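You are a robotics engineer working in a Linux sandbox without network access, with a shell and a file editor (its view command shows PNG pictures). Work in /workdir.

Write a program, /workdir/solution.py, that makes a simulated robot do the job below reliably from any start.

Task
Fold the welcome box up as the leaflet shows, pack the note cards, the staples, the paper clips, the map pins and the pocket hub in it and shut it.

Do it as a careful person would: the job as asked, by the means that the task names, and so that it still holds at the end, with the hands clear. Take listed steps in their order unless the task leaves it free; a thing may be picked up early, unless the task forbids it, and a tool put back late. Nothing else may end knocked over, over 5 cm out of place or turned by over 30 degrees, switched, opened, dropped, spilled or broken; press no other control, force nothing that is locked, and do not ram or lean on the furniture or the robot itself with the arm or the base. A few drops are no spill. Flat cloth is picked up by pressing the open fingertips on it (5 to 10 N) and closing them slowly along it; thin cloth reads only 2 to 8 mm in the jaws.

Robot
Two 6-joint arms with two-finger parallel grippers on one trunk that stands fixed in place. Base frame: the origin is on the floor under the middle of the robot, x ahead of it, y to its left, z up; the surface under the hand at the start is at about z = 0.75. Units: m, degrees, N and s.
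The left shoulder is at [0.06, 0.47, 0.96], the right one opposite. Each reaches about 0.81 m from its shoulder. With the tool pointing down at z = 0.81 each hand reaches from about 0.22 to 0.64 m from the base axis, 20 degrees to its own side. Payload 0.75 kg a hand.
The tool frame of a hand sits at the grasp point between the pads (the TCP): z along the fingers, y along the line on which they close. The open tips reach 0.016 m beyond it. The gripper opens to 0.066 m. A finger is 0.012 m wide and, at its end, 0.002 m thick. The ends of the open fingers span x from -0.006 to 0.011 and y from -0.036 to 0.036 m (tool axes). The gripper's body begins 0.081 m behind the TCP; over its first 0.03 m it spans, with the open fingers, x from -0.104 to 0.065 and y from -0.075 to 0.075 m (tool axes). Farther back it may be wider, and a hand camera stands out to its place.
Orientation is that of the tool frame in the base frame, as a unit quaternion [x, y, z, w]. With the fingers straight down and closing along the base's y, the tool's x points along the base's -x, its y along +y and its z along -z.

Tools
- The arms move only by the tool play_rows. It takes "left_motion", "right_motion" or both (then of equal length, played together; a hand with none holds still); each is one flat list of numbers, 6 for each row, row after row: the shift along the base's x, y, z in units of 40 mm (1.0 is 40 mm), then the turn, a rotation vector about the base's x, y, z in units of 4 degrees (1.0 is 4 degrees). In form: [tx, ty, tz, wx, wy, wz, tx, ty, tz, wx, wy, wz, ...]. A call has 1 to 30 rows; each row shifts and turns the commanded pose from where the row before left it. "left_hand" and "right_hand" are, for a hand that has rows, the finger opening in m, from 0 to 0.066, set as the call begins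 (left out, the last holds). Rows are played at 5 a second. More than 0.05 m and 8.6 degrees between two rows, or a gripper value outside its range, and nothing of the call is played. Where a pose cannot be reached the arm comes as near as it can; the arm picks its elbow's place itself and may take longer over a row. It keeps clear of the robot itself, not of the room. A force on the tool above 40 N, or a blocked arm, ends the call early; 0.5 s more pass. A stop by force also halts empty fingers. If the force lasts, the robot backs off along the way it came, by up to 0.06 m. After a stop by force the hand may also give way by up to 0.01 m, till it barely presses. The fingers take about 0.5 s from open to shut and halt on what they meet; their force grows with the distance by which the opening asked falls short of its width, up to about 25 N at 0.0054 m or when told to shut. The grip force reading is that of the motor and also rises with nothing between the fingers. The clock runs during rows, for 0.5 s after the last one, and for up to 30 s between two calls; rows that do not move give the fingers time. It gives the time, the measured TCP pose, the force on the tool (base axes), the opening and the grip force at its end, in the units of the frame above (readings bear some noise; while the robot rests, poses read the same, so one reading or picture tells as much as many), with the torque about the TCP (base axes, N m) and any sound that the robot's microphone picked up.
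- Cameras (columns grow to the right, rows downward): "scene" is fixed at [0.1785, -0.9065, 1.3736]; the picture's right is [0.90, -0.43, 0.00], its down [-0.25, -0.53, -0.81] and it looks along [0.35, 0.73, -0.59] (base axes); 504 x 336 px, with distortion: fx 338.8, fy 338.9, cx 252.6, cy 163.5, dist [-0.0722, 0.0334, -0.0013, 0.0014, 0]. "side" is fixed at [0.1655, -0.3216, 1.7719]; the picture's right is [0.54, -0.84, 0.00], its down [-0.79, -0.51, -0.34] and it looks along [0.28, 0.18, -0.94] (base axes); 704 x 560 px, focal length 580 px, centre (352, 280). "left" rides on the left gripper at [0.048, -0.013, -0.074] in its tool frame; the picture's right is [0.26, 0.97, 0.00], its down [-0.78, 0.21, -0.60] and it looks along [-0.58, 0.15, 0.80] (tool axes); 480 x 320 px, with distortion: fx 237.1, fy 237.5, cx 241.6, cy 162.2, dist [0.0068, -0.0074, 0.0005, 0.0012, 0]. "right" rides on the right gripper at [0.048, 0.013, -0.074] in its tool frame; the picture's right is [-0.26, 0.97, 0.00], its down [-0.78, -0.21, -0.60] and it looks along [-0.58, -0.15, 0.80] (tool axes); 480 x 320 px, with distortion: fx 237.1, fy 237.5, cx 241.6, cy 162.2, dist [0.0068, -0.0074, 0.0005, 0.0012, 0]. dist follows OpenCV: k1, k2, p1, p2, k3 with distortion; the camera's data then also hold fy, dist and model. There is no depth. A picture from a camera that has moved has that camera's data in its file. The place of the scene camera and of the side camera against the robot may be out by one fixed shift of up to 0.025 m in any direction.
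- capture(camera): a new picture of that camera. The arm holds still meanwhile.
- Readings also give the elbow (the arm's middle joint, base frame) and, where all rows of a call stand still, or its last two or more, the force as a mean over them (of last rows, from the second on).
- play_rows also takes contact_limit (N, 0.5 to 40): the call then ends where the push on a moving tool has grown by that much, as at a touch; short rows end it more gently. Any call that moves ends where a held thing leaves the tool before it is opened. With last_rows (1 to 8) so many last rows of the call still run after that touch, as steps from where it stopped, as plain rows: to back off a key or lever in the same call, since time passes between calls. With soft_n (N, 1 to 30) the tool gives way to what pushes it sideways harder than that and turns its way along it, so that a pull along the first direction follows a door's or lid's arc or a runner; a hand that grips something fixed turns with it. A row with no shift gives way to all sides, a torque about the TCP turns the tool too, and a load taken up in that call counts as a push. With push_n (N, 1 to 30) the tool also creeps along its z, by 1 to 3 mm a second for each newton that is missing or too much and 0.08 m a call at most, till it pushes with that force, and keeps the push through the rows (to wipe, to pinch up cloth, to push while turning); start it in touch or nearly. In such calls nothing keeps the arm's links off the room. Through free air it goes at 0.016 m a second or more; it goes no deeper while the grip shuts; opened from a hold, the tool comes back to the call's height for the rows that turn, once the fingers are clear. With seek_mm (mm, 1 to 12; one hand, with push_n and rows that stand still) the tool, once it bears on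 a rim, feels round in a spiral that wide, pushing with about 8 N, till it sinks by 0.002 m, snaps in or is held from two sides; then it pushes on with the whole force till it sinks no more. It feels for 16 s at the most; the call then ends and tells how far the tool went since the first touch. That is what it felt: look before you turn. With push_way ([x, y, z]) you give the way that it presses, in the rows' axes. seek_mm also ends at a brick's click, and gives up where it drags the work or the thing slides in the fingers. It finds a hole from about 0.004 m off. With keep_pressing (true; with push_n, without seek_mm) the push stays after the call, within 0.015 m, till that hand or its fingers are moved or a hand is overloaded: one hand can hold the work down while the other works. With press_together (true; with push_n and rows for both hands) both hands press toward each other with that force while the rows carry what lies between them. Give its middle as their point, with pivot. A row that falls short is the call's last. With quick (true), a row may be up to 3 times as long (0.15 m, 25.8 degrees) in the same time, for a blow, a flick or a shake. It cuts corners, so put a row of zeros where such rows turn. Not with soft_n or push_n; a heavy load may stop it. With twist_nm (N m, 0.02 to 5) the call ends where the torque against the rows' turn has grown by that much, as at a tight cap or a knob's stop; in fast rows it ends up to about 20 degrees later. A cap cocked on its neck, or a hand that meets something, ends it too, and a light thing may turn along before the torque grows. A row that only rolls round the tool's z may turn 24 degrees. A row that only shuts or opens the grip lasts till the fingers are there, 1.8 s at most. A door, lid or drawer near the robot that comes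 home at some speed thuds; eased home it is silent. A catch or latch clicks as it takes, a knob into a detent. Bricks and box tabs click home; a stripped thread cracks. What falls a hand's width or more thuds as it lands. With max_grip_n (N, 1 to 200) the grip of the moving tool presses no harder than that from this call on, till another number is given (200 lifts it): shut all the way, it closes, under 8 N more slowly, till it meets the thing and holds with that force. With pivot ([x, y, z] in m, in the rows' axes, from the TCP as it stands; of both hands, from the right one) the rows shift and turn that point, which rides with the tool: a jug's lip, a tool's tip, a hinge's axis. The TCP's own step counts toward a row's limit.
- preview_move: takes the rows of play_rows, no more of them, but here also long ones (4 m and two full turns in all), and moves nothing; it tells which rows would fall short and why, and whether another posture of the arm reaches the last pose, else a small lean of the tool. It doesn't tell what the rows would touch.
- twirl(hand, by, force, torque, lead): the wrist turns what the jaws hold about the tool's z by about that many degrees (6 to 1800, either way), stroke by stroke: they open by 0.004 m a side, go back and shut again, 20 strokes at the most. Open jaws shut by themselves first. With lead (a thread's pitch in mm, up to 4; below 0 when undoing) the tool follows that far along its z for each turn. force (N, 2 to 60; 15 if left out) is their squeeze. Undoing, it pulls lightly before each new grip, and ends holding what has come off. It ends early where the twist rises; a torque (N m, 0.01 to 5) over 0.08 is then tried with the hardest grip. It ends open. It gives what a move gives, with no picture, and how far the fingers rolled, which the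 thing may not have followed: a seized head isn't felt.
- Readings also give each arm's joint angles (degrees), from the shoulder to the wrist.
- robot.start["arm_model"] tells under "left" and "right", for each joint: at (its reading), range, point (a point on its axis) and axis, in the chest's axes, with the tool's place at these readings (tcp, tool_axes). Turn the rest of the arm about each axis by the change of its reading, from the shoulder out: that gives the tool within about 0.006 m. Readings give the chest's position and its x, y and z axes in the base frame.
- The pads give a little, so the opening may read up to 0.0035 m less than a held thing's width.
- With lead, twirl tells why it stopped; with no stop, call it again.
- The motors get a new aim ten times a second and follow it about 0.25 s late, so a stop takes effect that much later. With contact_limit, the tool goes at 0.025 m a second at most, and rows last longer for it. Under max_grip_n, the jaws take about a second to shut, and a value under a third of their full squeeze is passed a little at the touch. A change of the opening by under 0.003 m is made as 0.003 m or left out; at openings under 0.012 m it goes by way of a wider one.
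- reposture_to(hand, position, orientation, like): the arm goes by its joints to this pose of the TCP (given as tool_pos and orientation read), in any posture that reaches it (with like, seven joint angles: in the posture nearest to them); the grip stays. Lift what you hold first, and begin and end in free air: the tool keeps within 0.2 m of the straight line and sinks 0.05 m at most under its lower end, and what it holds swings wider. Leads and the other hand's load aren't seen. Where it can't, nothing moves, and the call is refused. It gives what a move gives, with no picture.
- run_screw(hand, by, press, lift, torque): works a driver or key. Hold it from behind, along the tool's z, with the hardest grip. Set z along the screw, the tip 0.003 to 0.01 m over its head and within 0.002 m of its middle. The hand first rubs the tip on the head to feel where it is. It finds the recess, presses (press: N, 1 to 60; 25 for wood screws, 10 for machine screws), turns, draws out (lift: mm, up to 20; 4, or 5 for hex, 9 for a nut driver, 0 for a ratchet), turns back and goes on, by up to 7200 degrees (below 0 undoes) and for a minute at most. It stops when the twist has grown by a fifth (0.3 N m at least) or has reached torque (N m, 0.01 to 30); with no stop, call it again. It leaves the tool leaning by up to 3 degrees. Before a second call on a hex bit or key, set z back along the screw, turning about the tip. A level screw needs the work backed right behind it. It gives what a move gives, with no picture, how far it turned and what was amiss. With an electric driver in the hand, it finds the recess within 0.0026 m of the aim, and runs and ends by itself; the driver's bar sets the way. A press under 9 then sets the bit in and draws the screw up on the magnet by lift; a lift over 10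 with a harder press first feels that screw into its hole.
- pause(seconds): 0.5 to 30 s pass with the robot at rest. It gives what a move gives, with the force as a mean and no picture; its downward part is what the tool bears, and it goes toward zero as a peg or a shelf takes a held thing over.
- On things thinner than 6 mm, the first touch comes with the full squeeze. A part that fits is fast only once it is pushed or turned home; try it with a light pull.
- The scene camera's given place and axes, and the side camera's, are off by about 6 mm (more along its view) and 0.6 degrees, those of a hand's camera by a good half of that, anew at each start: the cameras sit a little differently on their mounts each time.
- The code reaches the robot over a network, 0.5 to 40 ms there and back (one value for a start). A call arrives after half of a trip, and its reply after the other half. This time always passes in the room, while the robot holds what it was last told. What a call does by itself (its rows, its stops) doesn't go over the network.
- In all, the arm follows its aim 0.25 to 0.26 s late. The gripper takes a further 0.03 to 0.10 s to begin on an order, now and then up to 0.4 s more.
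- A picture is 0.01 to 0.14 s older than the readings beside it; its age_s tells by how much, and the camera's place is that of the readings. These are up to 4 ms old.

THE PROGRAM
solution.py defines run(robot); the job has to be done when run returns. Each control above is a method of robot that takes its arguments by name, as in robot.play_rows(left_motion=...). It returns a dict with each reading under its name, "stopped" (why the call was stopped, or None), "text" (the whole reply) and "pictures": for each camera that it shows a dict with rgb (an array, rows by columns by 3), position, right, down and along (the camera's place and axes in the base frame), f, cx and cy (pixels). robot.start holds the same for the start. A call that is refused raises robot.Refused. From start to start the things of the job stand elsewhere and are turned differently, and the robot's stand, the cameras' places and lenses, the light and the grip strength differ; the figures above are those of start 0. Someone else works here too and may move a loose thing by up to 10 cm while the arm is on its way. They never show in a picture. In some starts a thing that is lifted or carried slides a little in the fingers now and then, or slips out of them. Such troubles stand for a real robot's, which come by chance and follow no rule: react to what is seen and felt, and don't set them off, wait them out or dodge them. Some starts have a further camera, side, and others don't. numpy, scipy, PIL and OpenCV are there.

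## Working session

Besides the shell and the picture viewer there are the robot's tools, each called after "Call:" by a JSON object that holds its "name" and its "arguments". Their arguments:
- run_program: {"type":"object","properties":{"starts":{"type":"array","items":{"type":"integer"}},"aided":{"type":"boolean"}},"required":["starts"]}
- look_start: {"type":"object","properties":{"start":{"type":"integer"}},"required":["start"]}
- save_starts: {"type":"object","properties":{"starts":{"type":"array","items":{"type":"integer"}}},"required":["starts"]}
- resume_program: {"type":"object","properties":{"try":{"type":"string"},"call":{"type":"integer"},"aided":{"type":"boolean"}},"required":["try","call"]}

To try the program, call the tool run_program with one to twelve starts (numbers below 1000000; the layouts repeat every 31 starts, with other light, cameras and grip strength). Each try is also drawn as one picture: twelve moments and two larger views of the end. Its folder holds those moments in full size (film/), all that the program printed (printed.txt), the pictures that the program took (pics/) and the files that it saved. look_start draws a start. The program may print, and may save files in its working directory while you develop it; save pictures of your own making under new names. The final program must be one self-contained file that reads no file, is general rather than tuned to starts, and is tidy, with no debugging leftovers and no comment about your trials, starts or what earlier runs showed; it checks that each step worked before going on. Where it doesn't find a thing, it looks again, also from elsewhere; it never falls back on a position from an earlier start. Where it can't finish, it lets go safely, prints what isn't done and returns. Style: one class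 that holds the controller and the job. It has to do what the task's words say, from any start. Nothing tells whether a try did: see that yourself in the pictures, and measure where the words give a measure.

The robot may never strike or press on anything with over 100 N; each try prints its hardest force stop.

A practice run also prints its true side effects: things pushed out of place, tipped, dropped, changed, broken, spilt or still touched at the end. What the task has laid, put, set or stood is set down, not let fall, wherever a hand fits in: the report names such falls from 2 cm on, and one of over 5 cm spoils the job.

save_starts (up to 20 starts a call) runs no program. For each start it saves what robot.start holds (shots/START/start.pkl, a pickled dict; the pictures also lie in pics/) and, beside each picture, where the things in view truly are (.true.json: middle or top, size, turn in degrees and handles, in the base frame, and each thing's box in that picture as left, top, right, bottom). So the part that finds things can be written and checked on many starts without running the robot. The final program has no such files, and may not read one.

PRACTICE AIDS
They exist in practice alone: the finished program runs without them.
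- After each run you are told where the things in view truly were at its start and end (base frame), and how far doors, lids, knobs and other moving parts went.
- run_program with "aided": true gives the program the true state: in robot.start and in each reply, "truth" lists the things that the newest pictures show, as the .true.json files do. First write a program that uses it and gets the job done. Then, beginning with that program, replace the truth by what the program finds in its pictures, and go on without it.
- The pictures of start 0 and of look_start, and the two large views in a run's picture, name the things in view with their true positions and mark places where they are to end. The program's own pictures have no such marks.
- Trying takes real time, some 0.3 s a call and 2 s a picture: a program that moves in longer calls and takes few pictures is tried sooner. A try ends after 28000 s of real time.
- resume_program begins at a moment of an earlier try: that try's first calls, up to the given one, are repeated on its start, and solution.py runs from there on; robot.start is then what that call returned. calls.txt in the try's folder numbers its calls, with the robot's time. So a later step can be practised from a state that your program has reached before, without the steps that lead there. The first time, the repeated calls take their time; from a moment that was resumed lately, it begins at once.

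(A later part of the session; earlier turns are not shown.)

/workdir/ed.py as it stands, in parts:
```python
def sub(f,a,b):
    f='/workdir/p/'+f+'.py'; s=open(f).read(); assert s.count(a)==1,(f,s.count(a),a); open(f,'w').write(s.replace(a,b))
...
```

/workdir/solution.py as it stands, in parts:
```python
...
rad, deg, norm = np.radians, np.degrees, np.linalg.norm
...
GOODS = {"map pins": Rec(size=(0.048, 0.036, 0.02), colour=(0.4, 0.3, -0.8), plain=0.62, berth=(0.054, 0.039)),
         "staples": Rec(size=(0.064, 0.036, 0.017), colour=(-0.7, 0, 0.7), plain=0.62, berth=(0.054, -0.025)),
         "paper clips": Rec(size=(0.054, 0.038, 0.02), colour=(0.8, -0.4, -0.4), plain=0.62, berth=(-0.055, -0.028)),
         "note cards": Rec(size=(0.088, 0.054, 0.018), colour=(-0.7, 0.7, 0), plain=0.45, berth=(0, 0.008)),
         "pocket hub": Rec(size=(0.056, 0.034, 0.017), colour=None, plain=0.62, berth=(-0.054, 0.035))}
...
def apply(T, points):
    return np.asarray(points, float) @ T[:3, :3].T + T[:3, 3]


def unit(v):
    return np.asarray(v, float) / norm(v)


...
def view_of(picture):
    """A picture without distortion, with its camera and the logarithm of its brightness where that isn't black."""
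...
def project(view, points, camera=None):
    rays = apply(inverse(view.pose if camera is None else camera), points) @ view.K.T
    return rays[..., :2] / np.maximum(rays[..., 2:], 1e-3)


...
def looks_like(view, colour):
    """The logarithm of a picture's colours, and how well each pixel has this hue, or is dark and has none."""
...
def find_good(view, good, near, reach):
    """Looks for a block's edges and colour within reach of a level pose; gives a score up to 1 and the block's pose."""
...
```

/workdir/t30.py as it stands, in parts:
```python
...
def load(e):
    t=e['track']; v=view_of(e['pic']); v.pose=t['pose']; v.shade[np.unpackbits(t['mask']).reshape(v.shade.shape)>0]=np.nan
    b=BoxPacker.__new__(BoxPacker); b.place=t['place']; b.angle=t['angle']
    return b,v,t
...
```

```bash
cd /workdir; ./oo 121 | cut -c1-260 | head -80; echo; tail -40 runs/121_start163/out.txt | cut -c1-260
```

```text
== 121_start124 ls:17,52,75,90 rs:9,30,52,77,90 lbe:93 rbe:92 lfe:86 rfe:87 wt:13,22 [clicks 2] llw:32,61,96 rlw:11,41,68,92 lf:1,40,56 [869  staples didn't come to lie in the box pack/pack] [lid 90 0.99 0.3] [END @ 0.382 -0.075 190 rs=92 bw=87 ls=92 rbe=90 ll
== 121_start139 ls:5 (95 ls-11) ls:19,55,81,90 rs:27 [217 STOP row 2 (right hand): 40 N] rs:51,69 [268 STOP row 1 (right hand): 40 N] rs:82,88 lbe:94 rbe:93 lfe:85 rfe:86 wt:7,20 [clicks 2] (577 -4.9,-1.1mm) llw:4,33,59,96 (689 rlw+10) rlw:24,56,96 lf:23,55 [l
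== 121_start140 ls:15,38,65,88 rs:0,28,59,77,92 lbe:93 rbe:92 lfe:85 rfe:86 wt:1,11,22 [clicks 2] llw:22,60,97 rlw:30,61,95 lf:17,58 [lid 88 0.99 0.3] [END @ 0.395 0.001 184 rfe=90 fw=89 wt=93 iw=86 rbe=90 bw=87 lfe=90 lf=90 clicks 2] [real 1882 cpu 115 sim 18
== 121_start142 ls:1,0,1,15,45,68,81,88 rs:0,26,43,68,82,88 lbe:94 rbe:92 lfe:87 rfe:86 wt:16 [clicks 2] (663 llw-14) llw:21,59,95 rlw:4,37,66,95 lf:8,43,55 [972  paper clips slipped pack/pack/carry] [1041  pocket hub slipped pack/pack/carry] [lid 92 0.99 0.31
== 121_start144 ls:17,36,60,78,91 rs:6,31,58,80,90 lbe:93 rbe:91 lfe:86 rfe:86 wt:14,20 [clicks 2] llw:17,44,68,92 rlw:26,58,95 (775 lf-8) lf:27,56 [lid 92 0.99 0.31] [END @ 0.368 -0.059 180 rs=92 rbe=90 bw=87 rlw=96 ls=92 l=92 llw=93 lbe=90 clicks 2] [real 20
== 121_start145 rs:1,14,43,66,89 ls:20,47,69,82,89 lbe:92 rbe:92 lfe:86 (397 rfe+13) (406 rfe+13) rfe:86 wt:14 [clicks 2] llw:10,36,64,94 rlw:7,36,62,96 lf:1,24,55 [lid 89 0.99 0.3] [END @ 0.384 -0.052 184 wt=92 fw=89 rs=92 rbe=90 rlw=95 bw=87 l=91 lbe=90 clic
== 121_start147 rs:25,48,69,88 ls:26,55,76,89 lbe:93 rbe:92 lfe:87 rfe:87 wt:6,14 (432 wt-8) (442 fw+6 wt-6) [clicks 2] llw:34,64,94 (611 rlw+14) rlw:16,2 (655 rlw+15) rlw:17,5,34,64,96 lf:5,39,60 [928  left arm can't follow its path pack/pack/carry/move] [lid
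== 121_start149 rs:2,26,56,75,87 ls:25,48,70,91 lbe:93 rbe:92 lfe:87 (342 rfe+8) (351 rfe+8) (360 rfe+8) rfe:87 wt:16 [clicks 2] llw:33,66,95 rlw:13,47,71,94 lf:31,54 [807  left arm doesn't reach that far pack/pack/carry/travel] [824  left arm doesn't reach th
== 121_start153 rs:27,59,80,90 ls:26,54,82,89 lbe:93 rbe:93 lfe:86 (320 rfe-8) (330 rfe-8) rfe:86 wt:15 [clicks 2] llw:41,72,94 rlw:13,49,74,92 lf:37,53 [lid 93 0.97 0.3] [END @ 0.374 -0.073 183 rs=92 rbe=91 bw=87 l=93 llw=93 rlw=93 lbe=90 clicks 2] [real 1867
== 121_start159 ls:24,52,70,89 rs:26,50,68,91 lbe:93 rbe:92 lfe:86 rfe:87 (394 wt+7 iw-10) wt:18 (417 wt+8 iw-12) [clicks 2] llw:20,47,72,95 rlw:8,40,68,93 lf:15,47,58 [847 TROUBLE a finger came down on the note cards pack/pack/carry] [lid 90 0.98 0.29] [END @
== 121_start163 rs:33,60,78,94 ls:28,53,80,87 lbe:92 rbe:93 lfe:85 rfe:86 wt:15 [clicks 2] llw:22,53,96 rlw:39,68,93 lf:31,59 [787  staples moved pack/pack/carry] [855  note cards moved pack/pack/carry] [869  note cards moved pack/pack/carry] [883  note cards 
== 121_start166 ls:24,55,79,92 rs:25,47,69,90 lbe:93 rbe:93 lfe:85 rfe:86 wt:12,31 (430 wt+7) [clicks 2] llw:45,70,88 (595 -0.6,7.3mm) (595 -0.6,7.2mm) rlw:42,72,93 lf:38,59 [lid 91 0.99 0.3] [END @ 0.368 -0.025 188 l=92 bw=87 rlw=92 lbe=90 rbe=90 lfe=90 fw=89

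836 look r UNSURE 26 0.59 err 1.4 6.6 0.4 wt-4 iw+4 bw-3 rfe-4 lfe-4 @ 0.34 -0.162 170 
836 look r UNSURE 26 0.59 err 1.4 6.6 0.4 wt-4 iw+4 bw-3 rfe-4 lfe-4 @ 0.34 -0.162 170 
838 look r  37 0.65 err -1.2 3.0 -1.1 wt-4 iw+4 rfe-4 ls-3 lfe-4 @ 0.34 -0.162 170 
838 look r  36 0.64 err -1.2 3.0 -1.1 wt-4 iw+4 rfe-4 ls-3 lfe-4 @ 0.34 -0.162 170 
838 spot pc 0.73 0.3 0.8 -0.9 in [-53. -31.  13.] 90 t0
MARK packing the paper clips 838 t 1841.2
840 spot nc 0.72 0.3 1.4 -0.2 
shift to [ 0.307 -0.159] 177
850 look r  23 0.62 err 0.5 -1.9 0.3 wt-4 iw+4 bw-5 rfe-4 lfe-4 @ 0.311 -0.158 177  bw=38
850 look r  27 0.76 err 0.6 0.6 0.1 wt-4 iw+4 bw-5 rfe-4 lfe-4 @ 0.311 -0.158 177 
carry left -15 [38.  0.]
855 spot nc 0.21 False 
855 TROUBLE the note cards moved pack/pack/carry
859 look r  35 0.64 err -2.5 1.5 -0.4 wt-4 iw+4 ls-3 lfe-4 @ 0.311 -0.158 177 
859 look r  35 0.64 err -2.5 1.5 -0.4 wt-4 iw+4 ls-3 lfe-4 @ 0.311 -0.158 177 
861 spot nc 0.27 False 
864 spot nc 0.12 False 
866 spot nc 0.71 0.2 2.3 0.8 
carry left -14 [38.  0.]
869 spot nc 0.23 False 
869 TROUBLE the note cards moved pack/pack/carry
873 look r  35 0.64 err -2.3 1.6 -0.2 wt-4 iw+4 ls-3 lfe-4 @ 0.311 -0.158 177 
873 look r  35 0.64 err -2.3 1.6 -0.2 wt-4 iw+4 ls-3 lfe-4 @ 0.311 -0.158 177 
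875 spot nc 0.27 False 
878 spot nc 0.12 False 
880 spot nc 0.70 -0.9 1.4 -0.2 
carry left -14 [38.  0.]
883 spot nc 0.24 False 
883 TROUBLE the note cards moved pack/pack/carry
887 look r  35 0.62 err -2.6 1.7 -0.3 wt-4 iw+4 ls-3 lfe-4 @ 0.311 -0.158 177 
887 look r  35 0.63 err -2.5 1.7 -0.3 wt-4 iw+4 ls-3 lfe-4 @ 0.311 -0.158 177 
889 spot nc 0.28 False 
892 spot nc 0.12 False 
894 spot nc 0.71 0.1 1.3 0.8 
carry left -14 [38.  0.]
897 spot nc 0.20 False 
897 TROUBLE the note cards moved pack/pack/carry
899 NOT DONE the note cards moved persist/pack/pack/carry
END @ 0.311 -0.158 177  rs=92 rbe=91 bw=38 rlw=93 lf=59 llw=95 lbe=90 ls=92 clicks 2
real 2090 cpu 320 sim 1974.0 calls 904
```

```bash
cd /workdir && cat p/7pack.py
```

```text
    # ------------------------------------------------------------------ the goods

    def in_box(self, T):
        return outside(apply(inverse(self.place), T[:3, 3]), (-0.1, -0.075, -1), (0.1, 0.08, 1)) < 0

    def resting(self, T):
        """The level pose under this one, on the box's floor, the tray or the table."""
        on_tray = outside(apply(inverse(self.tray), T[:3, 3])[:2], -TRAY[:2], TRAY[:2]) < 0
        return pose((*T[:2, 3], TABLE + (BOARD if self.in_box(T) else 0.004 * on_tray)), rot_z(heading(T)))

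    def spot(self, view, name, near, reach):
        """Where one of the goods shows in a picture, or None."""
        found = find_good(view, GOODS[name], self.resting(near), reach)
        self.score = found.score
        if found.score > (0.42 if reach < 0.01 or self.in_box(found.pose) else 0.53 if GOODS[name].colour else 0.61):
            self.goods[name] = self.resting(found.pose)
            return self.goods[name]

    def glance(self, name, near, distance, reach):
        """Looks at a place for one of the goods, and notes the others whose places aren't known yet."""
        view = self.peer(nearer_hand(self.tray), near[:3, 3], distance, near[:3, 3])
        for other in GOODS.keys() - self.goods.keys() - {name}:
            self.spot(view, other, near, reach)
        return self.spot(view, name, near, reach)

    def seek(self, name):
        """Looks where one of the goods was, on the tray, in the box and between, till a view aimed at it shows it."""
        ends = [self.tray @ pose((0, y, 0)) for y in (0.08, -0.08)]
        for distance, reach in ((0.28, 0.13), (0.38, 0.22)):
            for near in (self.goods.get(name, self.tray), *ends, self.place, blend(self.tray, self.place, 0.5)):
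                with suppress(Trouble):
                    found = self.glance(name, near, distance, reach)
                    if found is not None and norm(found[:2, 3] - near[:2, 3]) > 0.04:
                        found = self.glance(name, found, 0.28, 0.13)
                    if found is not None:
                        return
        raise Trouble(f"the {name} can't be found")

    def grips(self, name, turns, most):
        """The grips on one of the goods, in its own frame, that a hand reaches with ease."""
        grips = []
        for hand, turn, tilt, lean in product(SHOULDER, turns, (0, 10, -10, 18, -18, 30, -30, 42, -42), (0, 10, -10)):
            grip = tip_at(pose(R=rot_z(rad(turn))), (-0.00022 * tilt, 0, 0.004 + 0.00008 * abs(tilt) + 0.0002 * abs(lean)),
                          rot_x(rad(lean)) @ rot_y(rad(tilt)) @ DOWN, (0.0025, 0, TIP))
            strain = -ease(joints_for(hand, self.goods[name] @ grip))
            if abs(tilt) <= most and strain < 15:
                grips.append(Rec(hand=hand, grip=grip, cost=0.6 * strain + 0.03 * abs(tilt) + 0.4 * abs(lean)))
        return grips

    def carry_way(self, name, grips, goals):
        """To take one of the goods by one of these grips to one of these goals, given with their costs."""
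        least = min((grip.cost for grip in grips), default=0)
        ways = [Rec(hand=grip.hand, grip=grip.grip, goal=goal, cost=grip.cost - least + cost) for grip, (cost, goal) in product(grips, goals)]
        return self.best(ways, lambda way, s, z: pose((0, 0, z)) @ blend(self.goods[name], way.goal, s) @ way.grip,
                         [(0, 0.035), (0.25, 0.064), (0.6, 0.064), (1, 0.064), (1, 0.026), (1, 0 if self.in_box(goals[0][1]) else 0.026)], 0.022, touch=TABLE + 0.03)

    def carry(self, name, way):
        """Looks at one of the goods once more from close by, takes it and sets it down."""
        hand, width = way.hand, np.abs(way.grip[:2, 1]) @ GOODS[name].size[:2]
        was = self.goods.pop(name)
        self.travel(hand, was @ way.grip @ pose((0, 0, -0.07)), opening=WIDE, max_grip_n=200)
        now = self.spot(self.snap(hand), name, was, 0.007)
        if now is None or norm(now[:3, 3] - was[:3, 3]) > 0.015 or norm(now - was) > 0.3:
            raise Trouble(f"the {name} moved")
        self.move(hand, pose((0, 0, 0.024)) @ now @ way.grip, opening=width + 0.018)
        self.true_up(hand)
        self.move(hand, now @ way.grip, speed=0.04)
        if self.tool(hand)[2, 3] > self.aim(hand)[2, 3] + 0.008:
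            raise Trouble(f"a finger came down on the {name}")
        self.set_down.discard(name)
        self.stay(hand, 3, opening=0, max_grip_n=9)
        self.await_jaws(hand)
        self.note(hand, "gripped")
        for path in (way.poses[:1], way.poses[1:5], [pose((0, 0, -0.001)) @ way.goal @ way.grip]):
            if abs(self.opening(hand) - width) > 0.006:
                raise Trouble(f"the {name} slipped")
            try:
                self.move(hand, *path, speed=0.1 if len(path) > 1 else 0.04)
            except Trouble:  # what is still held goes back to where it lay
                self.travel(hand, now @ way.grip, way.poses[1][2, 3])
                raise
            self.note(hand, "carried")
            if len(path) > 1:
                self.true_up(hand)
        self.stay(hand, 2, opening=width + 0.005)
        self.goods[name] = way.goal
        self.set_down.add(name)
        self.move(hand, way.poses[3], speed=0.06)

    def is_packed(self, name):
        """Tells whether one of the goods was set down in the box, clear of where the lid's wings and flap go."""
        corners = np.array(list(product((-0.5, 0.5), (-0.5, 0.5), [0]))) * GOODS[name].size
        corners = apply(inverse(self.place) @ self.goods[name], corners)
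        return name in self.set_down and outside(corners, (-0.089, -0.067, -1), (0.089, 0.08, 1)).max() < 0

    def bring_nearer(self, name):
        """Sets one of the goods down on a free spot of the tray where the hands get at it better."""
        goals = []
        for x, y, turn in product((-0.035, 0.035), np.linspace(-0.1, 0.1, 7), rad(range(0, 360, 30))):
            T = self.resting(self.tray @ pose((x, y, 0), rot_z(turn)))
            if all(norm(T[:3, 3] - there[:3, 3]) > 0.065 for other, there in self.goods.items() if other != name):
                goals.append((40 * norm(T[:2, 3] - (0.3, 0)) + 12 * abs((T[:3, 3] - SHOULDER[nearer_hand(T)]) @ T[:3, 1]), T))
        way = self.carry_way(name, self.grips(name, range(0, 360, 90 if GOODS[name].size[0] < 0.06 else 180), 42), goals)
        if not way:
            raise Trouble(f"the {name} can't be reached")
        self.carry(name, way)

    def packing_way(self, name):
        """To carry one of the goods to its place, with the box slid to where that is easy."""
        x, y = GOODS[name].berth
        grips = self.grips(name, (0, 180), 18 if y < 0 else 42)
        if not grips:
            raise Trouble(f"the {name} can't be gripped")
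        return self.arrange(lambda: self.carry_way(name, grips, [(0, self.place @ pose((x, y, BOARD), rot_z(turn))) for turn in rad([90, -90])]))

    def pack(self, name):
        """Puts one of the goods in its place in the box."""
        self.seek(name)
        if self.is_packed(name):
            return
        try:
            way = self.packing_way(name)
        except Trouble:
            self.bring_nearer(name)
            way = self.packing_way(name)
        self.p("carry", way.hand, round(way.score), deg(way.grip[:2, 2]).round())
        self.carry(name, way)
        if self.spot(self.look(way.hand), name, way.goal, 0.02) is None or not self.is_packed(name):
            raise Trouble(f"the {name} didn't come to lie in the box")
```

```bash
cd /workdir; cat t36.py; ls runs/121_start163/pics | tail -30; grep -n "def find_good" -A48 p/1see.py
```

```text
import pickle,sys,cv2,numpy as np
from solution import *
L=pickle.load(open(f'runs/{sys.argv[1]}/log.pkl','rb'))
ims=[]
for e in L:
    if e['tag'] in sys.argv[2:]:
        v=view_of(e['pic']); im=np.uint8(v.rgb.clip(0,255))[...,::-1].copy()
        for name,near,reach,P in e.get('spots',[])[:1]:
            v.pose=P; f=find_good(v,GOODS[name],near,reach)
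            for T,c in((near,(255,0,0)),(f.pose,(0,0,255))):
                s=np.array(GOODS[name].size)
                px=project(v,apply(T,np.array([(-.5,-.5,1),(.5,-.5,1),(.5,.5,1),(-.5,.5,1)])*s))
                for p in px: cv2.circle(im,tuple(int(x) for x in p),3,c,1)
            cv2.putText(im,f"{e['tag']} {name} {f.score:.2f}",(5,15),0,.5,(0,0,255))
        ims.append(im)
while len(ims)%2: ims.append(0*ims[0])
cv2.imwrite('v/a.png',np.vstack([np.hstack(ims[i:i+2]) for i in range(0,len(ims),2)]))
924_left.json
924_left.png
928_left.json
928_left.png
930_left.json
930_left.png
933_left.json
933_left.png
937_right.json
937_right.png
939_left.json
939_left.png
942_left.json
942_left.png
944_left.json
944_left.png
947_left.json
947_left.png
951_right.json
951_right.png
953_left.json
953_left.png
956_left.json
956_left.png
958_left.json
958_left.png
961_left.json
961_left.png
968_scene.json
968_scene.png
205:def find_good(view, good, near, reach):
206-    """Looks for a block's edges and colour within reach of a level pose; gives a score up to 1 and the block's pose."""
207-    logs, match = looks_like(view, good.colour)
208-
209-    def best_shift(frame, reach, cell):
210-        def flat(image, z):
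211-            onto = view.K @ (inverse(view.pose) @ frame)[:3] @ [[0, cell, -n * cell], [cell, 0, -n * cell], [0, 0, z], [0, 0, 1]]
212-            return cv2.warpPerspective(image, onto, (2 * n + 1,) * 2, flags=cv2.INTER_LINEAR | cv2.WARP_INVERSE_MAP, borderValue=[np.nan] * 3)
213-
214-        def edges(image, axis):
215-            order, piece = 1 - 2 * axis, round(0.008 / cell) * 2 + 1
216-            slope = norm(cv2.blur(np.nan_to_num(np.gradient(image, axis=axis)), (piece, 1)[::order]), axis=2)
217-            return cv2.blur(slope / (slope + 0.1), (2 * halves[1 - axis] - piece, 1)[::order])
218-
219-        n, halves, score = int((reach + good.size[0] / 2) / cell), [round(size / 2 / cell) for size in good.size[:2]], 0
220-        top, foot, eye = flat(logs, good.size[2]), flat(logs, 0), apply(inverse(frame), view.pose[:3, 3])
221-        for axis, half in enumerate(halves):
222-            upper, lower = edges(top, axis), edges(foot, axis)
223-            for side in (1, -1):
224-                shows = np.expand_dims(np.clip((side * (eye[axis] - np.arange(-n, n + 1) * cell) - half * cell) / 0.04, 0, 0.5), 1 - axis)
225-                score = score + np.roll(upper + shows * (lower - upper), -side * half, axis) / 4
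226-        if good.colour is None:  # it hardly shows on the tray but for a light line of print
227-            line = cv2.blur(np.nan_to_num(top.mean(2)), (round(0.004 / cell) + 1, round(0.006 / cell) * 2 + 1))
228-            line = np.maximum(0, line - np.max([np.roll(line, round(aside / cell), 1) for aside in (-0.011, -0.006, 0.006, 0.011)], 0))
229-            score = 0.9 * score + 0.4 * np.min([np.roll(line / (line + 0.1), round(along / cell), 0) for along in (-0.01, 0, 0.01)], 0)
230-        fill = cv2.blur(np.nan_to_num(flat(match, good.size[2])), (2 * halves[1] - 3, 2 * halves[0] - 3))
231-        score *= np.minimum(1, fill / good.plain)
232-        score -= 0.03 * np.add.outer(*[(np.arange(-n, n + 1) * cell / reach) ** 2] * 2)
233-        return Rec(score=score.max(), pose=frame @ pose((*(np.array(np.unravel_index(score.argmax(), score.shape)) - n) * cell, 0)))
234-
235-    for turns, cell in ((range(-90, 90, 4), 0.002), (range(-4, 5), 0.001)):
236-        found = max((best_shift(near @ pose(R=rot_z(turn)), reach, cell) for turn in rad(turns)), key=lambda found: found.score)
237-        near, reach = found.pose, 0.008
238-    return found
239-
240-
241-LINE, RIM, STEP, GROOVE = range(4)
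242-WEIGHT = np.array([1, 1, 0.45, 0.6])
243-PANELS = blank_panels()
244-EDGES = blank_edges()
245-DOWN = axes((0, 0, -1), (0, 1, 0))
246-SIGHT = pose((0.048, 0, -0.074), rot_y(rad(-18)))  # the middle of what a hand's camera sees past the fingers
247-CORNERS = np.array([(0.0078, y, TIP) for y in (-0.0333, 0.0333)])
```

```bash
cd /workdir && python3 - <<'E'
import pickle
L=pickle.load(open('runs/121_start163/log.pkl','rb'))
print([(e['tag'],[s[0] for s in e.get('spots',[])]) for e in L if e.get('spots')])
E
grep -n "GOODS = " -A8 p/1*.py; grep -n "def looks_like" -A16 p/1see.py; grep -n "spot\|TROUBLE\|carry\|MARK pack" runs/121_start163/out.txt | head -40
```

```text
[('766', ['note cards', 'staples', 'paper clips', 'pocket hub', 'map pins']), ('768', ['pocket hub', 'map pins']), ('771', ['map pins']), ('782', ['map pins']), ('784', ['staples']), ('787', ['staples']), ('794', ['staples']), ('797', ['staples']), ('808', ['staples']), ('810', ['paper clips']), ('812', ['paper clips']), ('825', ['paper clips']), ('838', ['paper clips']), ('840', ['note cards']), ('855', ['note cards']), ('861', ['note cards']), ('864', ['note cards']), ('866', ['note cards']), ('869', ['note cards']), ('875', ['note cards']), ('878', ['note cards']), ('880', ['note cards']), ('883', ['note cards']), ('889', ['note cards']), ('892', ['note cards']), ('894', ['note cards']), ('897', ['note cards'])]
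p/1geom.py:50:GOODS = {"map pins": Rec(size=(0.048, 0.036, 0.02), colour=(0.4, 0.3, -0.8), plain=0.62, berth=(0.054, 0.039)),
p/1geom.py-51-         "staples": Rec(size=(0.064, 0.036, 0.017), colour=(-0.7, 0, 0.7), plain=0.62, berth=(0.054, -0.025)),
p/1geom.py-52-         "paper clips": Rec(size=(0.054, 0.038, 0.02), colour=(0.8, -0.4, -0.4), plain=0.62, berth=(-0.055, -0.028)),
p/1geom.py-53-         "note cards": Rec(size=(0.088, 0.054, 0.018), colour=(-0.7, 0.7, 0), plain=0.45, berth=(0, 0.008)),
p/1geom.py-54-         "pocket hub": Rec(size=(0.056, 0.034, 0.017), colour=None, plain=0.62, berth=(-0.054, 0.035))}
p/1geom.py-55-
p/1geom.py-56-# Rolling the front wall shut: the outer fingertip out from and above its crease, tilt, opening, push inward and down.
p/1geom.py-57-LOCKING = [(0.1, 0.025, 50, 0.042, 0, 0), (0.066, 0.025, 50, 0.042, 1, 0), (0.047, 0.029, 50, 0.05, 2, 0),
p/1geom.py-58-           (0.02, 0.029, 50, 0.05, 5, 2), (0.01, 0.027, 50, 0.046, 6, 6), (0.004, 0.023, 50, 0.042, 4, 8),
195:def looks_like(view, colour):
196-    """The logarithm of a picture's colours, and how well each pixel has this hue, or is dark and has none."""
197-    logs = np.log(view.rgb / np.percentile(view.rgb, 90, axis=(0, 1)) + 0.08) + view.hidden[..., None]
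198-    hue = cv2.blur(np.nan_to_num(logs - logs.mean(2, keepdims=True)), (3, 3))
199-    if colour is None:
200-        logs[cv2.dilate(cv2.blur(norm(hue, axis=2), (3, 3)), np.ones((7, 7))) > 0.27] = np.nan
201-        return np.float32(logs), np.float32(logs.mean(2) < -0.35)
202-    return np.float32(logs), np.float32(np.clip(25 * (hue @ unit(colour) - 0.8 * norm(hue, axis=2)) - 0.6, 0, 1))
203-
204-
205-def find_good(view, good, near, reach):
206-    """Looks for a block's edges and colour within reach of a level pose; gives a score up to 1 and the block's pose."""
207-    logs, match = looks_like(view, good.colour)
208-
209-    def best_shift(frame, reach, cell):
210-        def flat(image, z):
211-            onto = view.K @ (inverse(view.pose) @ frame)[:3] @ [[0, cell, -n * cell], [cell, 0, -n * cell], [0, 0, z], [0, 0, 1]]
111:766 spot mp 0.78 2.3 1.0 0.8 
112:768 spot mp 0.80 1.3 1.2 -0.2 
113:carry right -2 [0. 0.]
114:771 spot mp 0.88 1.3 1.2 -0.2 
116:782 spot mp 0.76 0.4 0.6 -0.3 in [53. 40. 13.] 90 t0
117:MARK packing the map pins 782 t 1712.6
118:784 spot s 0.74 0.7 0.9 0.8 
119:carry left -17 [-18.   0.]
120:787 spot s 0.10 False 
121:787 TROUBLE the staples moved pack/pack/carry
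124:794 spot s 0.71 1.6 7.7 -0.2 
125:carry right -2 [-18.   0.]
126:797 spot s 0.66 1.0 1.7 0.8 
129:808 spot s 0.73 1.4 0.6 -0.7 in [ 55. -25.  11.] 88 t0
130:MARK packing the staples 808 t 1765.3
131:810 spot pc 0.69 0.4 0.8 -0.2 
132:812 spot pc 0.79 0.5 1.8 -0.2 
133:carry right -1 [0. 0.]
134:825 spot pc 0.78 0.4 1.6 0.8 
139:838 spot pc 0.73 0.3 0.8 -0.9 in [-53. -31.  13.] 90 t0
140:MARK packing the paper clips 838 t 1841.2
141:840 spot nc 0.72 0.3 1.4 -0.2 
145:carry left -15 [38.  0.]
146:855 spot nc 0.21 False 
147:855 TROUBLE the note cards moved pack/pack/carry
150:861 spot nc 0.27 False 
151:864 spot nc 0.12 False 
152:866 spot nc 0.71 0.2 2.3 0.8 
153:carry left -14 [38.  0.]
154:869 spot nc 0.23 False 
155:869 TROUBLE the note cards moved pack/pack/carry
158:875 spot nc 0.27 False 
159:878 spot nc 0.12 False 
160:880 spot nc 0.70 -0.9 1.4 -0.2 
161:carry left -14 [38.  0.]
162:883 spot nc 0.24 False 
163:883 TROUBLE the note cards moved pack/pack/carry
166:889 spot nc 0.28 False 
167:892 spot nc 0.12 False 
168:894 spot nc 0.71 0.1 1.3 0.8 
```

```bash
cd /workdir && python3 t36.py 121_start163 787 855 861 864 866 840
```

```text
(no output)
```

View /workdir/v/a.png

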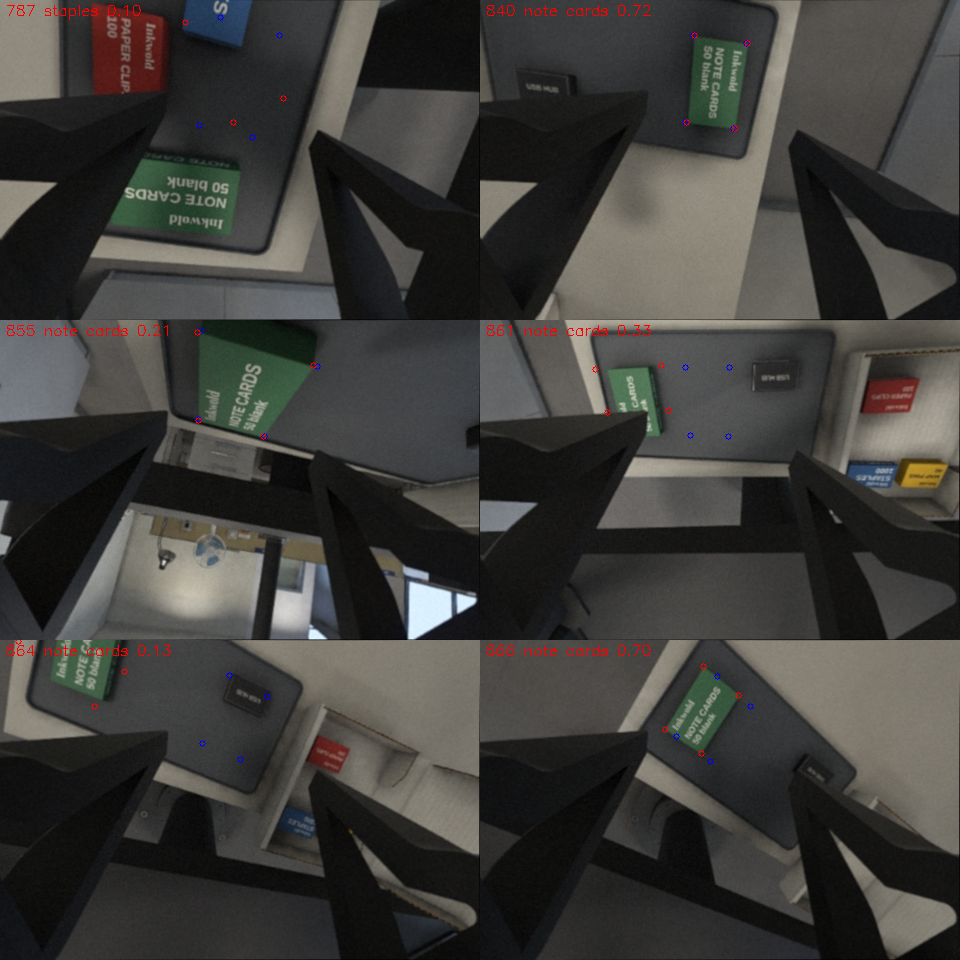

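```bash
cd /workdir && cat t38.py; python3 - <<'E'
import pickle,cv2,numpy as np
from solution import *
L=pickle.load(open('runs/121_start163/log.pkl','rb'))
ims=[]
for e in L:
    if e['tag'] in ('855','866','840'):
        v=view_of(e['pic'])
        name,near,reach,P=e['spots'][0]
        v.pose=P
        logs,match=looks_like(v,GOODS[name].colour)
        f=find_good(v,GOODS[name],near,reach)
        s=np.array(GOODS[name].size)
        px=project(v,apply(f.pose,np.array([(-.5,-.5,1),(.5,-.5,1),(.5,.5,1),(-.5,.5,1)])*s))
        m=np.zeros(match.shape,np.uint8); cv2.fillPoly(m,[np.int32(px)],1)
        hue = cv2.blur(np.nan_to_num(logs - logs.mean(2, keepdims=True)), (3, 3))
        h=np.median(hue[m>0],0)
        print(e['tag'],np.percentile(v.rgb,90,axis=(0,1)),np.median(v.rgb,axis=(0,1)),h,h@unit(GOODS[name].colour)/norm(h),match[m>0].mean())
        ims.append(np.uint8(255*match))
cv2.imwrite('v/a.png',np.hstack(ims))
E
```

```text
import pickle,sys,numpy as np,copy
from solution import *
from multiprocessing import Pool
cv2.setNumThreads(1)
D=pickle.load(open('v/spots.pkl','rb'))
def vw(d):
    v=copy.copy(d['view']); v.rgb=np.float32(v.rgb); v.hidden=np.float32(np.where(v.hidden,np.nan,0)); return v
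def one(i):
    d=D[i]; near=d['near']; inb=norm(near[:2,3]-d['box'][:2])<.1
    f=find_good(vw(d),GOODS[d['name']],pose((*near[:2,3],.7528 if inb else .754),rot_z(heading(near))),d['reach'])
    return f.score,norm(f.pose[:2,3]-d['true'][:2,3])*1000,abs(deg(wrap(2*(heading(f.pose)-heading(d['true']))))/2),norm(f.pose[:2,3]-d['box'][:2])<.1,getattr(f,'fill',0)
if __name__=='__main__':
    R=Pool(2).map(one,range(len(D)),8); pickle.dump(R,open('v/spotres.pkl','wb'))
    for name in GOODS:
        for kind in('far','close','box'):
            S=[(r,d) for r,d in zip(R,D) if d['name']==name and kind==('box' if r[3] else 'close' if d['reach']<.01 else 'far')]
            good=sorted(round(float(r[0]),2) for r,d in S if r[1]<16 and r[2]<5); bad=sorted(((round(float(r[0]),2),round(r[1]),round(r[2]),d['run'][2:3]+d['run'][9:],d['tag']) for r,d in S if not(r[1]<16 and r[2]<5)),reverse=True)
            print(name,kind,len(good),good[:8],'BAD',len(bad),bad[:4])
    S=[r[0] for r,d in zip(R,D) if d['name']=='note cards' and d['reach']>.1 and r[1]<16 and r[2]<5]
    print('cards far',np.percentile(S,(10,25,50,75)).round(2),[round(float(r[0]),2) for r,d in zip(R,D) if d['name']=='note cards' and d['run'][-3:] in('135','101') and r[1]<16 and r[2]<5 and int(d['tag'])>915])
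840 [136. 131. 118.] [64. 70. 64.] [-0.1814  0.1788  0.003 ] 0.9999036716525677 0.55282634
855 [123. 125. 124.] [61. 65. 63.] [-0.1164  0.1821 -0.0656] 0.9344418566151188 0.18732746
866 [128. 123. 111.] [47. 48. 47.] [-0.1822  0.1778  0.0034] 0.9998357573719344 0.5633234
```

```bash
cd /workdir && cat t37.py; ls -la v/spots.pkl; free -g | head -2; cat p/8run.py
```

```text
import pickle,sys,glob,numpy as np
from solution import *
from multiprocessing import Pool
def one(fn):
    out=[]
    L=pickle.load(open(fn,'rb'))
    for e in L:
        for name,near,reach,P in e.get('spots',[]):
            if name not in e['truth']: continue
            v=view_of(e['pic']); h=e['cam']; r=e['r']
            T=pose(r[h+'_tool_pos'],Rotation.from_quat(r[h+'_orientation']).as_matrix())
            pts=hand_points(round(r[h+'_opening'],3))[0]
            for side in(1,-1):
                cv2.fillConvexPoly(v.hidden,cv2.convexHull(np.int32(project(v,apply(T,pts[(side*pts[:,1]>=0)&(pts[:,2]>-.06)])))),np.nan)
            v.pose=P; v.rgb=np.uint8(v.rgb); del v.shade; v.hidden=np.isnan(v.hidden)
            t=e['truth'][name]
            out.append(dict(run=fn.split('/')[1],tag=e['tag'],name=name,near=near,reach=reach,view=v,true=pose(t['centre'],rot_z(rad(t['yaw']))),tilt=t['tilt'],fresh=name in e['fresh'],box=e['truth']['welcome box']['centre']))
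    return out
fs=[f for f in sorted(glob.glob('runs/11[2489]_*/log.pkl'))]
D=sum(map(one,fs),[])
pickle.dump(D,open('v/spots.pkl','wb')); print(len(D))
-rw-r--r-- 1 agent agent 586807993 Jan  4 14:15 v/spots.pkl
               total        used        free      shared  buff/cache   available
Mem:               3           0           3           0           0           3

    # ------------------------------------------------------------------ the job

    def back_off(self):
        """Takes the load off both hands, opens them a little and draws them out of the work."""
        for hand in sorted(SHOULDER, key=lambda hand: -self.arm[hand].force[2]):
            if self.arm[hand].command is not None and self.aim(hand)[2, 3] < TABLE + 0.16:
                with suppress(Trouble):
                    self.stay(hand, 3, opening=self.opening(hand) + 0.012, max_grip_n=200, force=(0, 0, 0))
                back = self.aim(hand) @ pose((0, 0, -0.05))
                gap = self.furniture_room(apply(back, hand_points(WIDE)[1]))
                with suppress(Trouble):
                    self.move(hand, pose((np.clip(0.01 - gap, 0, 0.06) * (back[0, 3] < 0.42), 0, 0)) @ back, speed=0.05)
                with suppress(Trouble):
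                    self.let_go(hand, 0.04)

    def persist(self, step, *names, states=({},)):
        """Does a step; after trouble it backs off, looks at the box and the named panels, and tries again."""
        for attempt in range(4):
            try:
                if attempt:
                    self.look(nearer_hand(self.place), *names, states=states)
                return step()
            except Trouble as trouble:
                self.p("TROUBLE", trouble)
                self.back_off()
                if attempt == 3:
                    raise

    def build_front(self):
        self.persist(self.raise_front, "front wall", "wall top")
        self.persist(self.seat_front, states=(RAISED, SPRUNG, LOCKED))

    def build_back(self):
        self.fold_pair("lid wing", 88, 94)
        self.persist(lambda: self.fold("lid flap", 50, 58), "lid flap")
        self.persist(self.lift_lid, "back wall", "lid")
        self.persist(self.raise_back, "back wall", "lid")

    def work(self):
        """Does the steps in their order; where one fails for good, it lets go and tells what is left."""
        steps = {"finding the blank": self.survey, "raising the sides": lambda: self.fold_pair("side", 86.5, 92),
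                 "turning the ears in": self.turn_ears, "locking the front wall": self.build_front,
                 "raising the back wall": self.build_back}
        steps |= {f"packing the {name}": partial(self.persist, partial(self.pack, name)) for name in GOODS}
        steps["shutting the lid"] = partial(self.persist, self.shut, "back wall", "lid", "lid flap")
        try:
            for what in list(steps):
                steps[what]()
                self.mark(what)
                del steps[what]
        except (Trouble, ValueError) as trouble:
            print(f"Not done: {', '.join(steps)}; {trouble}.")
            self.p("NOT DONE", trouble)
            self.back_off()
        for hand in SHOULDER:
            with suppress(Trouble):
                self.park(hand)
```

```bash
cd /workdir && sed -i "s#runs/11\[2489\]_\*/log.pkl#runs/1[12][189]_*/log.pkl#" t37.py && ls -d runs/1[12][189]_* | wc -l && rm v/spots.pkl && python3 t37.py && cat > t44.py <<'E'
import pickle,sys,numpy as np,copy
from solution import *
D=pickle.load(open('v/spots.pkl','rb'))
R={}
for d in D:
    g=GOODS[d['name']]
    if g.colour is None or not d['fresh']: continue
    v=copy.copy(d['view']); rgb=np.float32(v.rgb)
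    px=project(v,apply(d['true'],np.array([(-.45,-.45,.5),(.45,-.45,.5),(.45,.45,.5),(-.45,.45,.5)])*np.array(g.size)))
    m=np.zeros(rgb.shape[:2],np.uint8); cv2.fillPoly(m,[np.int32(px)],1); m=(m>0)&~v.hidden
    if m.sum()<600: continue
    def match(logs):
        hue = cv2.blur(logs - logs.mean(2, keepdims=True), (3, 3))
        return np.clip(25 * (hue @ unit(g.colour) - 0.8 * norm(hue, axis=2)) - 0.6, 0, 1)
    w=np.percentile(rgb,90,axis=(0,1))
    a=np.log(rgb/w+.08); b=np.log(rgb/w.mean()+.08)
    cast=np.median((rgb[::4,::4]+3)/(rgb[::4,::4].mean(2,keepdims=True)+3),axis=(0,1))
    c=np.log(rgb/w.mean()/cast+.08)
    far=cv2.dilate(np.uint8(m),np.ones((61,61)))==0
    R.setdefault(d['name'],[]).append([match(x)[m].mean() for x in(a,b,c)]+[match(x)[far].mean() for x in(a,b,c)]+list(w/w.mean())+list(cast))
np.set_printoptions(precision=2,suppress=True,linewidth=200)
for n,r in R.items():
    print(n,len(r)); print(np.percentile(r,(0,1,5,25,50,95,100),axis=0))
E
python3 t44.py
```

```text
40
823
map pins 123
[[0.73 0.74 0.73 0.   0.   0.   1.03 1.   0.8  0.98 1.   0.82]
 [0.81 0.82 0.81 0.   0.   0.   1.03 1.   0.81 1.   1.   0.82]
 [0.85 0.88 0.85 0.   0.   0.   1.04 1.01 0.82 1.03 1.01 0.84]
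 [0.94 0.96 0.94 0.   0.   0.   1.08 1.02 0.86 1.06 1.02 0.87]
 [0.99 1.   0.99 0.   0.03 0.   1.09 1.02 0.88 1.08 1.02 0.89]
 [1.   1.   1.   0.   0.15 0.   1.16 1.04 0.93 1.15 1.04 0.95]
 [1.   1.   1.   0.   0.22 0.01 1.18 1.04 0.95 1.16 1.04 1.01]]
note cards 219
[[0.18 0.   0.16 0.   0.   0.   0.99 1.   0.81 0.99 1.   0.82]
 [0.21 0.   0.22 0.   0.   0.   0.99 1.01 0.81 0.99 1.   0.82]
 [0.31 0.   0.25 0.   0.   0.   1.04 1.01 0.83 1.02 1.   0.84]
 [0.5  0.   0.42 0.   0.   0.   1.07 1.02 0.86 1.05 1.01 0.87]
 [0.59 0.07 0.52 0.   0.   0.   1.09 1.02 0.88 1.07 1.02 0.9 ]
 [0.76 0.36 0.71 0.   0.   0.   1.16 1.04 0.94 1.14 1.04 0.97]
 [0.98 0.62 0.97 0.   0.   0.   1.17 1.05 1.   1.17 1.04 0.99]]
paper clips 149
[[0.73 0.76 0.73 0.   0.   0.   1.02 1.01 0.81 0.99 1.   0.81]
 [0.77 0.79 0.79 0.   0.   0.   1.03 1.01 0.81 1.   1.   0.82]
 [0.84 0.87 0.85 0.   0.   0.   1.05 1.01 0.82 1.02 1.01 0.84]
 [0.9  0.93 0.9  0.   0.   0.   1.08 1.02 0.86 1.06 1.02 0.87]
 [0.94 0.97 0.95 0.   0.   0.   1.09 1.03 0.88 1.08 1.02 0.89]
 [0.99 1.   0.99 0.   0.   0.   1.16 1.04 0.93 1.14 1.04 0.95]
 [1.   1.   1.   0.   0.   0.   1.18 1.05 0.95 1.17 1.04 0.99]]
staples 143
[[0.61 0.22 0.59 0.   0.   0.   1.02 0.93 0.81 0.98 1.   0.81]
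 [0.65 0.35 0.62 0.   0.   0.   1.03 1.   0.81 1.   1.   0.82]
 [0.71 0.4  0.69 0.   0.   0.   1.05 1.01 0.82 1.02 1.01 0.84]
 [0.78 0.56 0.76 0.   0.   0.   1.08 1.02 0.86 1.06 1.02 0.87]
 [0.83 0.63 0.8  0.   0.   0.   1.09 1.03 0.88 1.08 1.02 0.89]
 [0.93 0.8  0.91 0.01 0.   0.01 1.16 1.04 0.93 1.15 1.04 0.96]
 [0.97 0.91 0.95 0.02 0.01 0.02 1.18 1.04 0.96 1.17 1.04 1.  ]]
```

```bash
cd /workdir && for k in 1.1 1.15 1.2; do sed -e "s/hue @ unit(g.colour)/$k*hue @ unit(g.colour)/" -e "s/if g.colour is None or/if d['name']!='note cards' or/" t44.py > t44b.py; python3 t44b.py | cut -c1-32; done
```

```text
note cards 219
[[0.36 0.   0.33 0.   0.   0.   
 [0.56 0.   0.5  0.   0.   0.   
 [0.63 0.   0.6  0.   0.   0.   
 [0.74 0.16 0.7  0.   0.   0.   
 [0.78 0.42 0.74 0.   0.   0.   
 [0.88 0.7  0.86 0.   0.   0.   
 [1.   0.79 1.   0.01 0.   0.01 
note cards 219
[[0.4  0.   0.37 0.   0.   0.   
 [0.63 0.   0.58 0.   0.   0.   
 [0.71 0.   0.68 0.   0.   0.   
 [0.79 0.34 0.75 0.   0.   0.   
 [0.83 0.54 0.79 0.   0.   0.   
 [0.91 0.75 0.89 0.   0.   0.   
 [1.   0.83 1.   0.01 0.01 0.01 
note cards 219
[[0.43 0.   0.4  0.   0.   0.   
 [0.66 0.   0.64 0.   0.   0.   
 [0.74 0.02 0.72 0.   0.   0.   
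 [0.83 0.47 0.79 0.   0.   0.   
 [0.87 0.6  0.83 0.   0.   0.   
 [0.95 0.78 0.93 0.   0.   0.   
 [1.   0.85 1.   0.01 0.01 0.01 
```

```bash
cd /workdir && cp -r p v/p121 && sed -n 46,50p p/1geom.py && python3 t38.py | cut -c1-230 | grep "note cards\|cards far" && python3 - <<'E'
from ed import *
sub('1geom','colour=(0.4, 0.3, -0.8), plain=0.62,','colour=(0.42, 0.32, -0.85),')
sub('1geom','colour=(-0.7, 0, 0.7), plain=0.62,','colour=(-0.71, 0, 0.71),')
sub('1geom','colour=(0.8, -0.4, -0.4), plain=0.62,','colour=(0.82, -0.41, -0.41),')
sub('1geom','colour=(-0.7, 0.7, 0), plain=0.45,','colour=(-0.82, 0.82, 0),')
sub('1geom','colour=None, plain=0.62,','colour=None,')
sub('1see','hue @ unit(colour)','hue @ colour')
sub('1see','fill / good.plain','fill / 0.62')
E
./mk; python3 t38.py | cut -c1-230
```

```text
MIDDLE_HOLDS = [(0, 0.015, BOARD), (0.035, 0.012, BOARD), (-0.035, 0.012, BOARD), (0, 0, BOARD)]
FLOOR_HOLDS = [(0, 0.02, BOARD), (0, 0.05, BOARD), *MIDDLE_HOLDS[1:], (0, 0.072, BOARD)]

# The goods: length, width and height, colour, the share of the top that is free of print, and the place in the box.
GOODS = {"map pins": Rec(size=(0.048, 0.036, 0.02), colour=(0.4, 0.3, -0.8), plain=0.62, berth=(0.054, 0.039)),
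note cards far 110 [0.17, 0.24, 0.24, 0.25, 0.26, 0.26, 0.27, 0.27] BAD 46 [(0.52, 35, 0, '895', '834'), (0.5, 29, 90, '1140', '783'), (0.47, 12, 89, '1142', '923'), (0.45, 33, 2, '8123', '836')]
note cards close 45 [0.2, 0.21, 0.23, 0.24, 0.56, 0.56, 0.57, 0.57] BAD 0 []
note cards box 33 [0.49, 0.53, 0.53, 0.54, 0.54, 0.56, 0.56, 0.57] BAD 2 [(0.54, 8, 6, '8123', '868'), (0.0, 198, 7, '9135', '925')]
cards far [0.34 0.56 0.67 0.72] [0.71, 0.56, 0.57, 0.49, 0.69, 0.58, 0.57, 0.41, 0.69, 0.59, 0.57, 0.51, 0.69, 0.57, 0.71, 0.41, 0.26, 0.59, 0.17, 0.38, 0.7, 0.62, 0.53, 0.6]
map pins far 51 [0.33, 0.59, 0.59, 0.62, 0.63, 0.63, 0.72, 0.75] BAD 3 [(0.49, 11, 33, '1159', '794'), (0.36, 6, 53, '9131', '778'), (0.14, 23, 69, '8123', '803')]
map pins close 35 [0.79, 0.79, 0.8, 0.8, 0.81, 0.82, 0.82, 0.82] BAD 0 []
map pins box 35 [0.57, 0.61, 0.67, 0.69, 0.7, 0.7, 0.71, 0.71] BAD 0 []
staples far 71 [0.66, 0.67, 0.67, 0.68, 0.68, 0.69, 0.69, 0.7] BAD 0 []
staples close 35 [0.66, 0.7, 0.7, 0.72, 0.72, 0.72, 0.73, 0.74] BAD 1 [(0.1, 48, 40, '1163', '787')]
staples box 34 [0.62, 0.63, 0.66, 0.66, 0.68, 0.68, 0.69, 0.69] BAD 2 [(0.77, 16, 1, '1124', '869'), (0.64, 6, 5, '9136', '887')]
paper clips far 73 [0.63, 0.63, 0.63, 0.64, 0.66, 0.66, 0.66, 0.67] BAD 0 []
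paper clips close 41 [0.69, 0.71, 0.73, 0.73, 0.73, 0.73, 0.74, 0.76] BAD 0 []
paper clips box 35 [0.52, 0.59, 0.62, 0.62, 0.62, 0.64, 0.64, 0.64] BAD 0 []
note cards far 108 [0.31, 0.32, 0.34, 0.38, 0.38, 0.41, 0.41, 0.41] BAD 48 [(0.52, 35, 0, '895', '834'), (0.5, 29, 90, '1140', '783'), (0.47, 12, 89, '1142', '923'), (0.43, 19, 89, '8120', '885')]
note cards close 45 [0.56, 0.57, 0.57, 0.57, 0.57, 0.57, 0.58, 0.58] BAD 0 []
note cards box 33 [0.49, 0.53, 0.53, 0.54, 0.54, 0.56, 0.56, 0.57] BAD 2 [(0.54, 8, 6, '8123', '868'), (0.0, 198, 7, '9135', '925')]
pocket hub far 68 [0.49, 0.52, 0.61, 0.64, 0.66, 0.68, 0.69, 0.69] BAD 33 [(0.75, 4, 5, '1163', '768'), (0.58, 17, 1, '8119', '867'), (0.55, 8, 11, '9132', '986'), (0.52, 33, 90, '9136', '857')]
pocket hub close 34 [0.61, 0.71, 0.72, 0.73, 0.74, 0.76, 0.77, 0.78] BAD 1 [(0.21, 47, 5, '8119', '916')]
pocket hub box 33 [0.56, 0.71, 0.72, 0.75, 0.76, 0.78, 0.78, 0.79] BAD 2 [(0.54, 266, 6, '1166', '856'), (0.54, 212, 15, '1166', '779')]
cards far [0.43 0.57 0.68 0.73] [0.71, 0.57, 0.57, 0.51, 0.69, 0.58, 0.57, 0.43, 0.69, 0.59, 0.57, 0.52, 0.69, 0.57, 0.71, 0.61, 0.48, 0.65, 0.31, 0.72, 0.7, 0.62, 0.53, 0.6]
```

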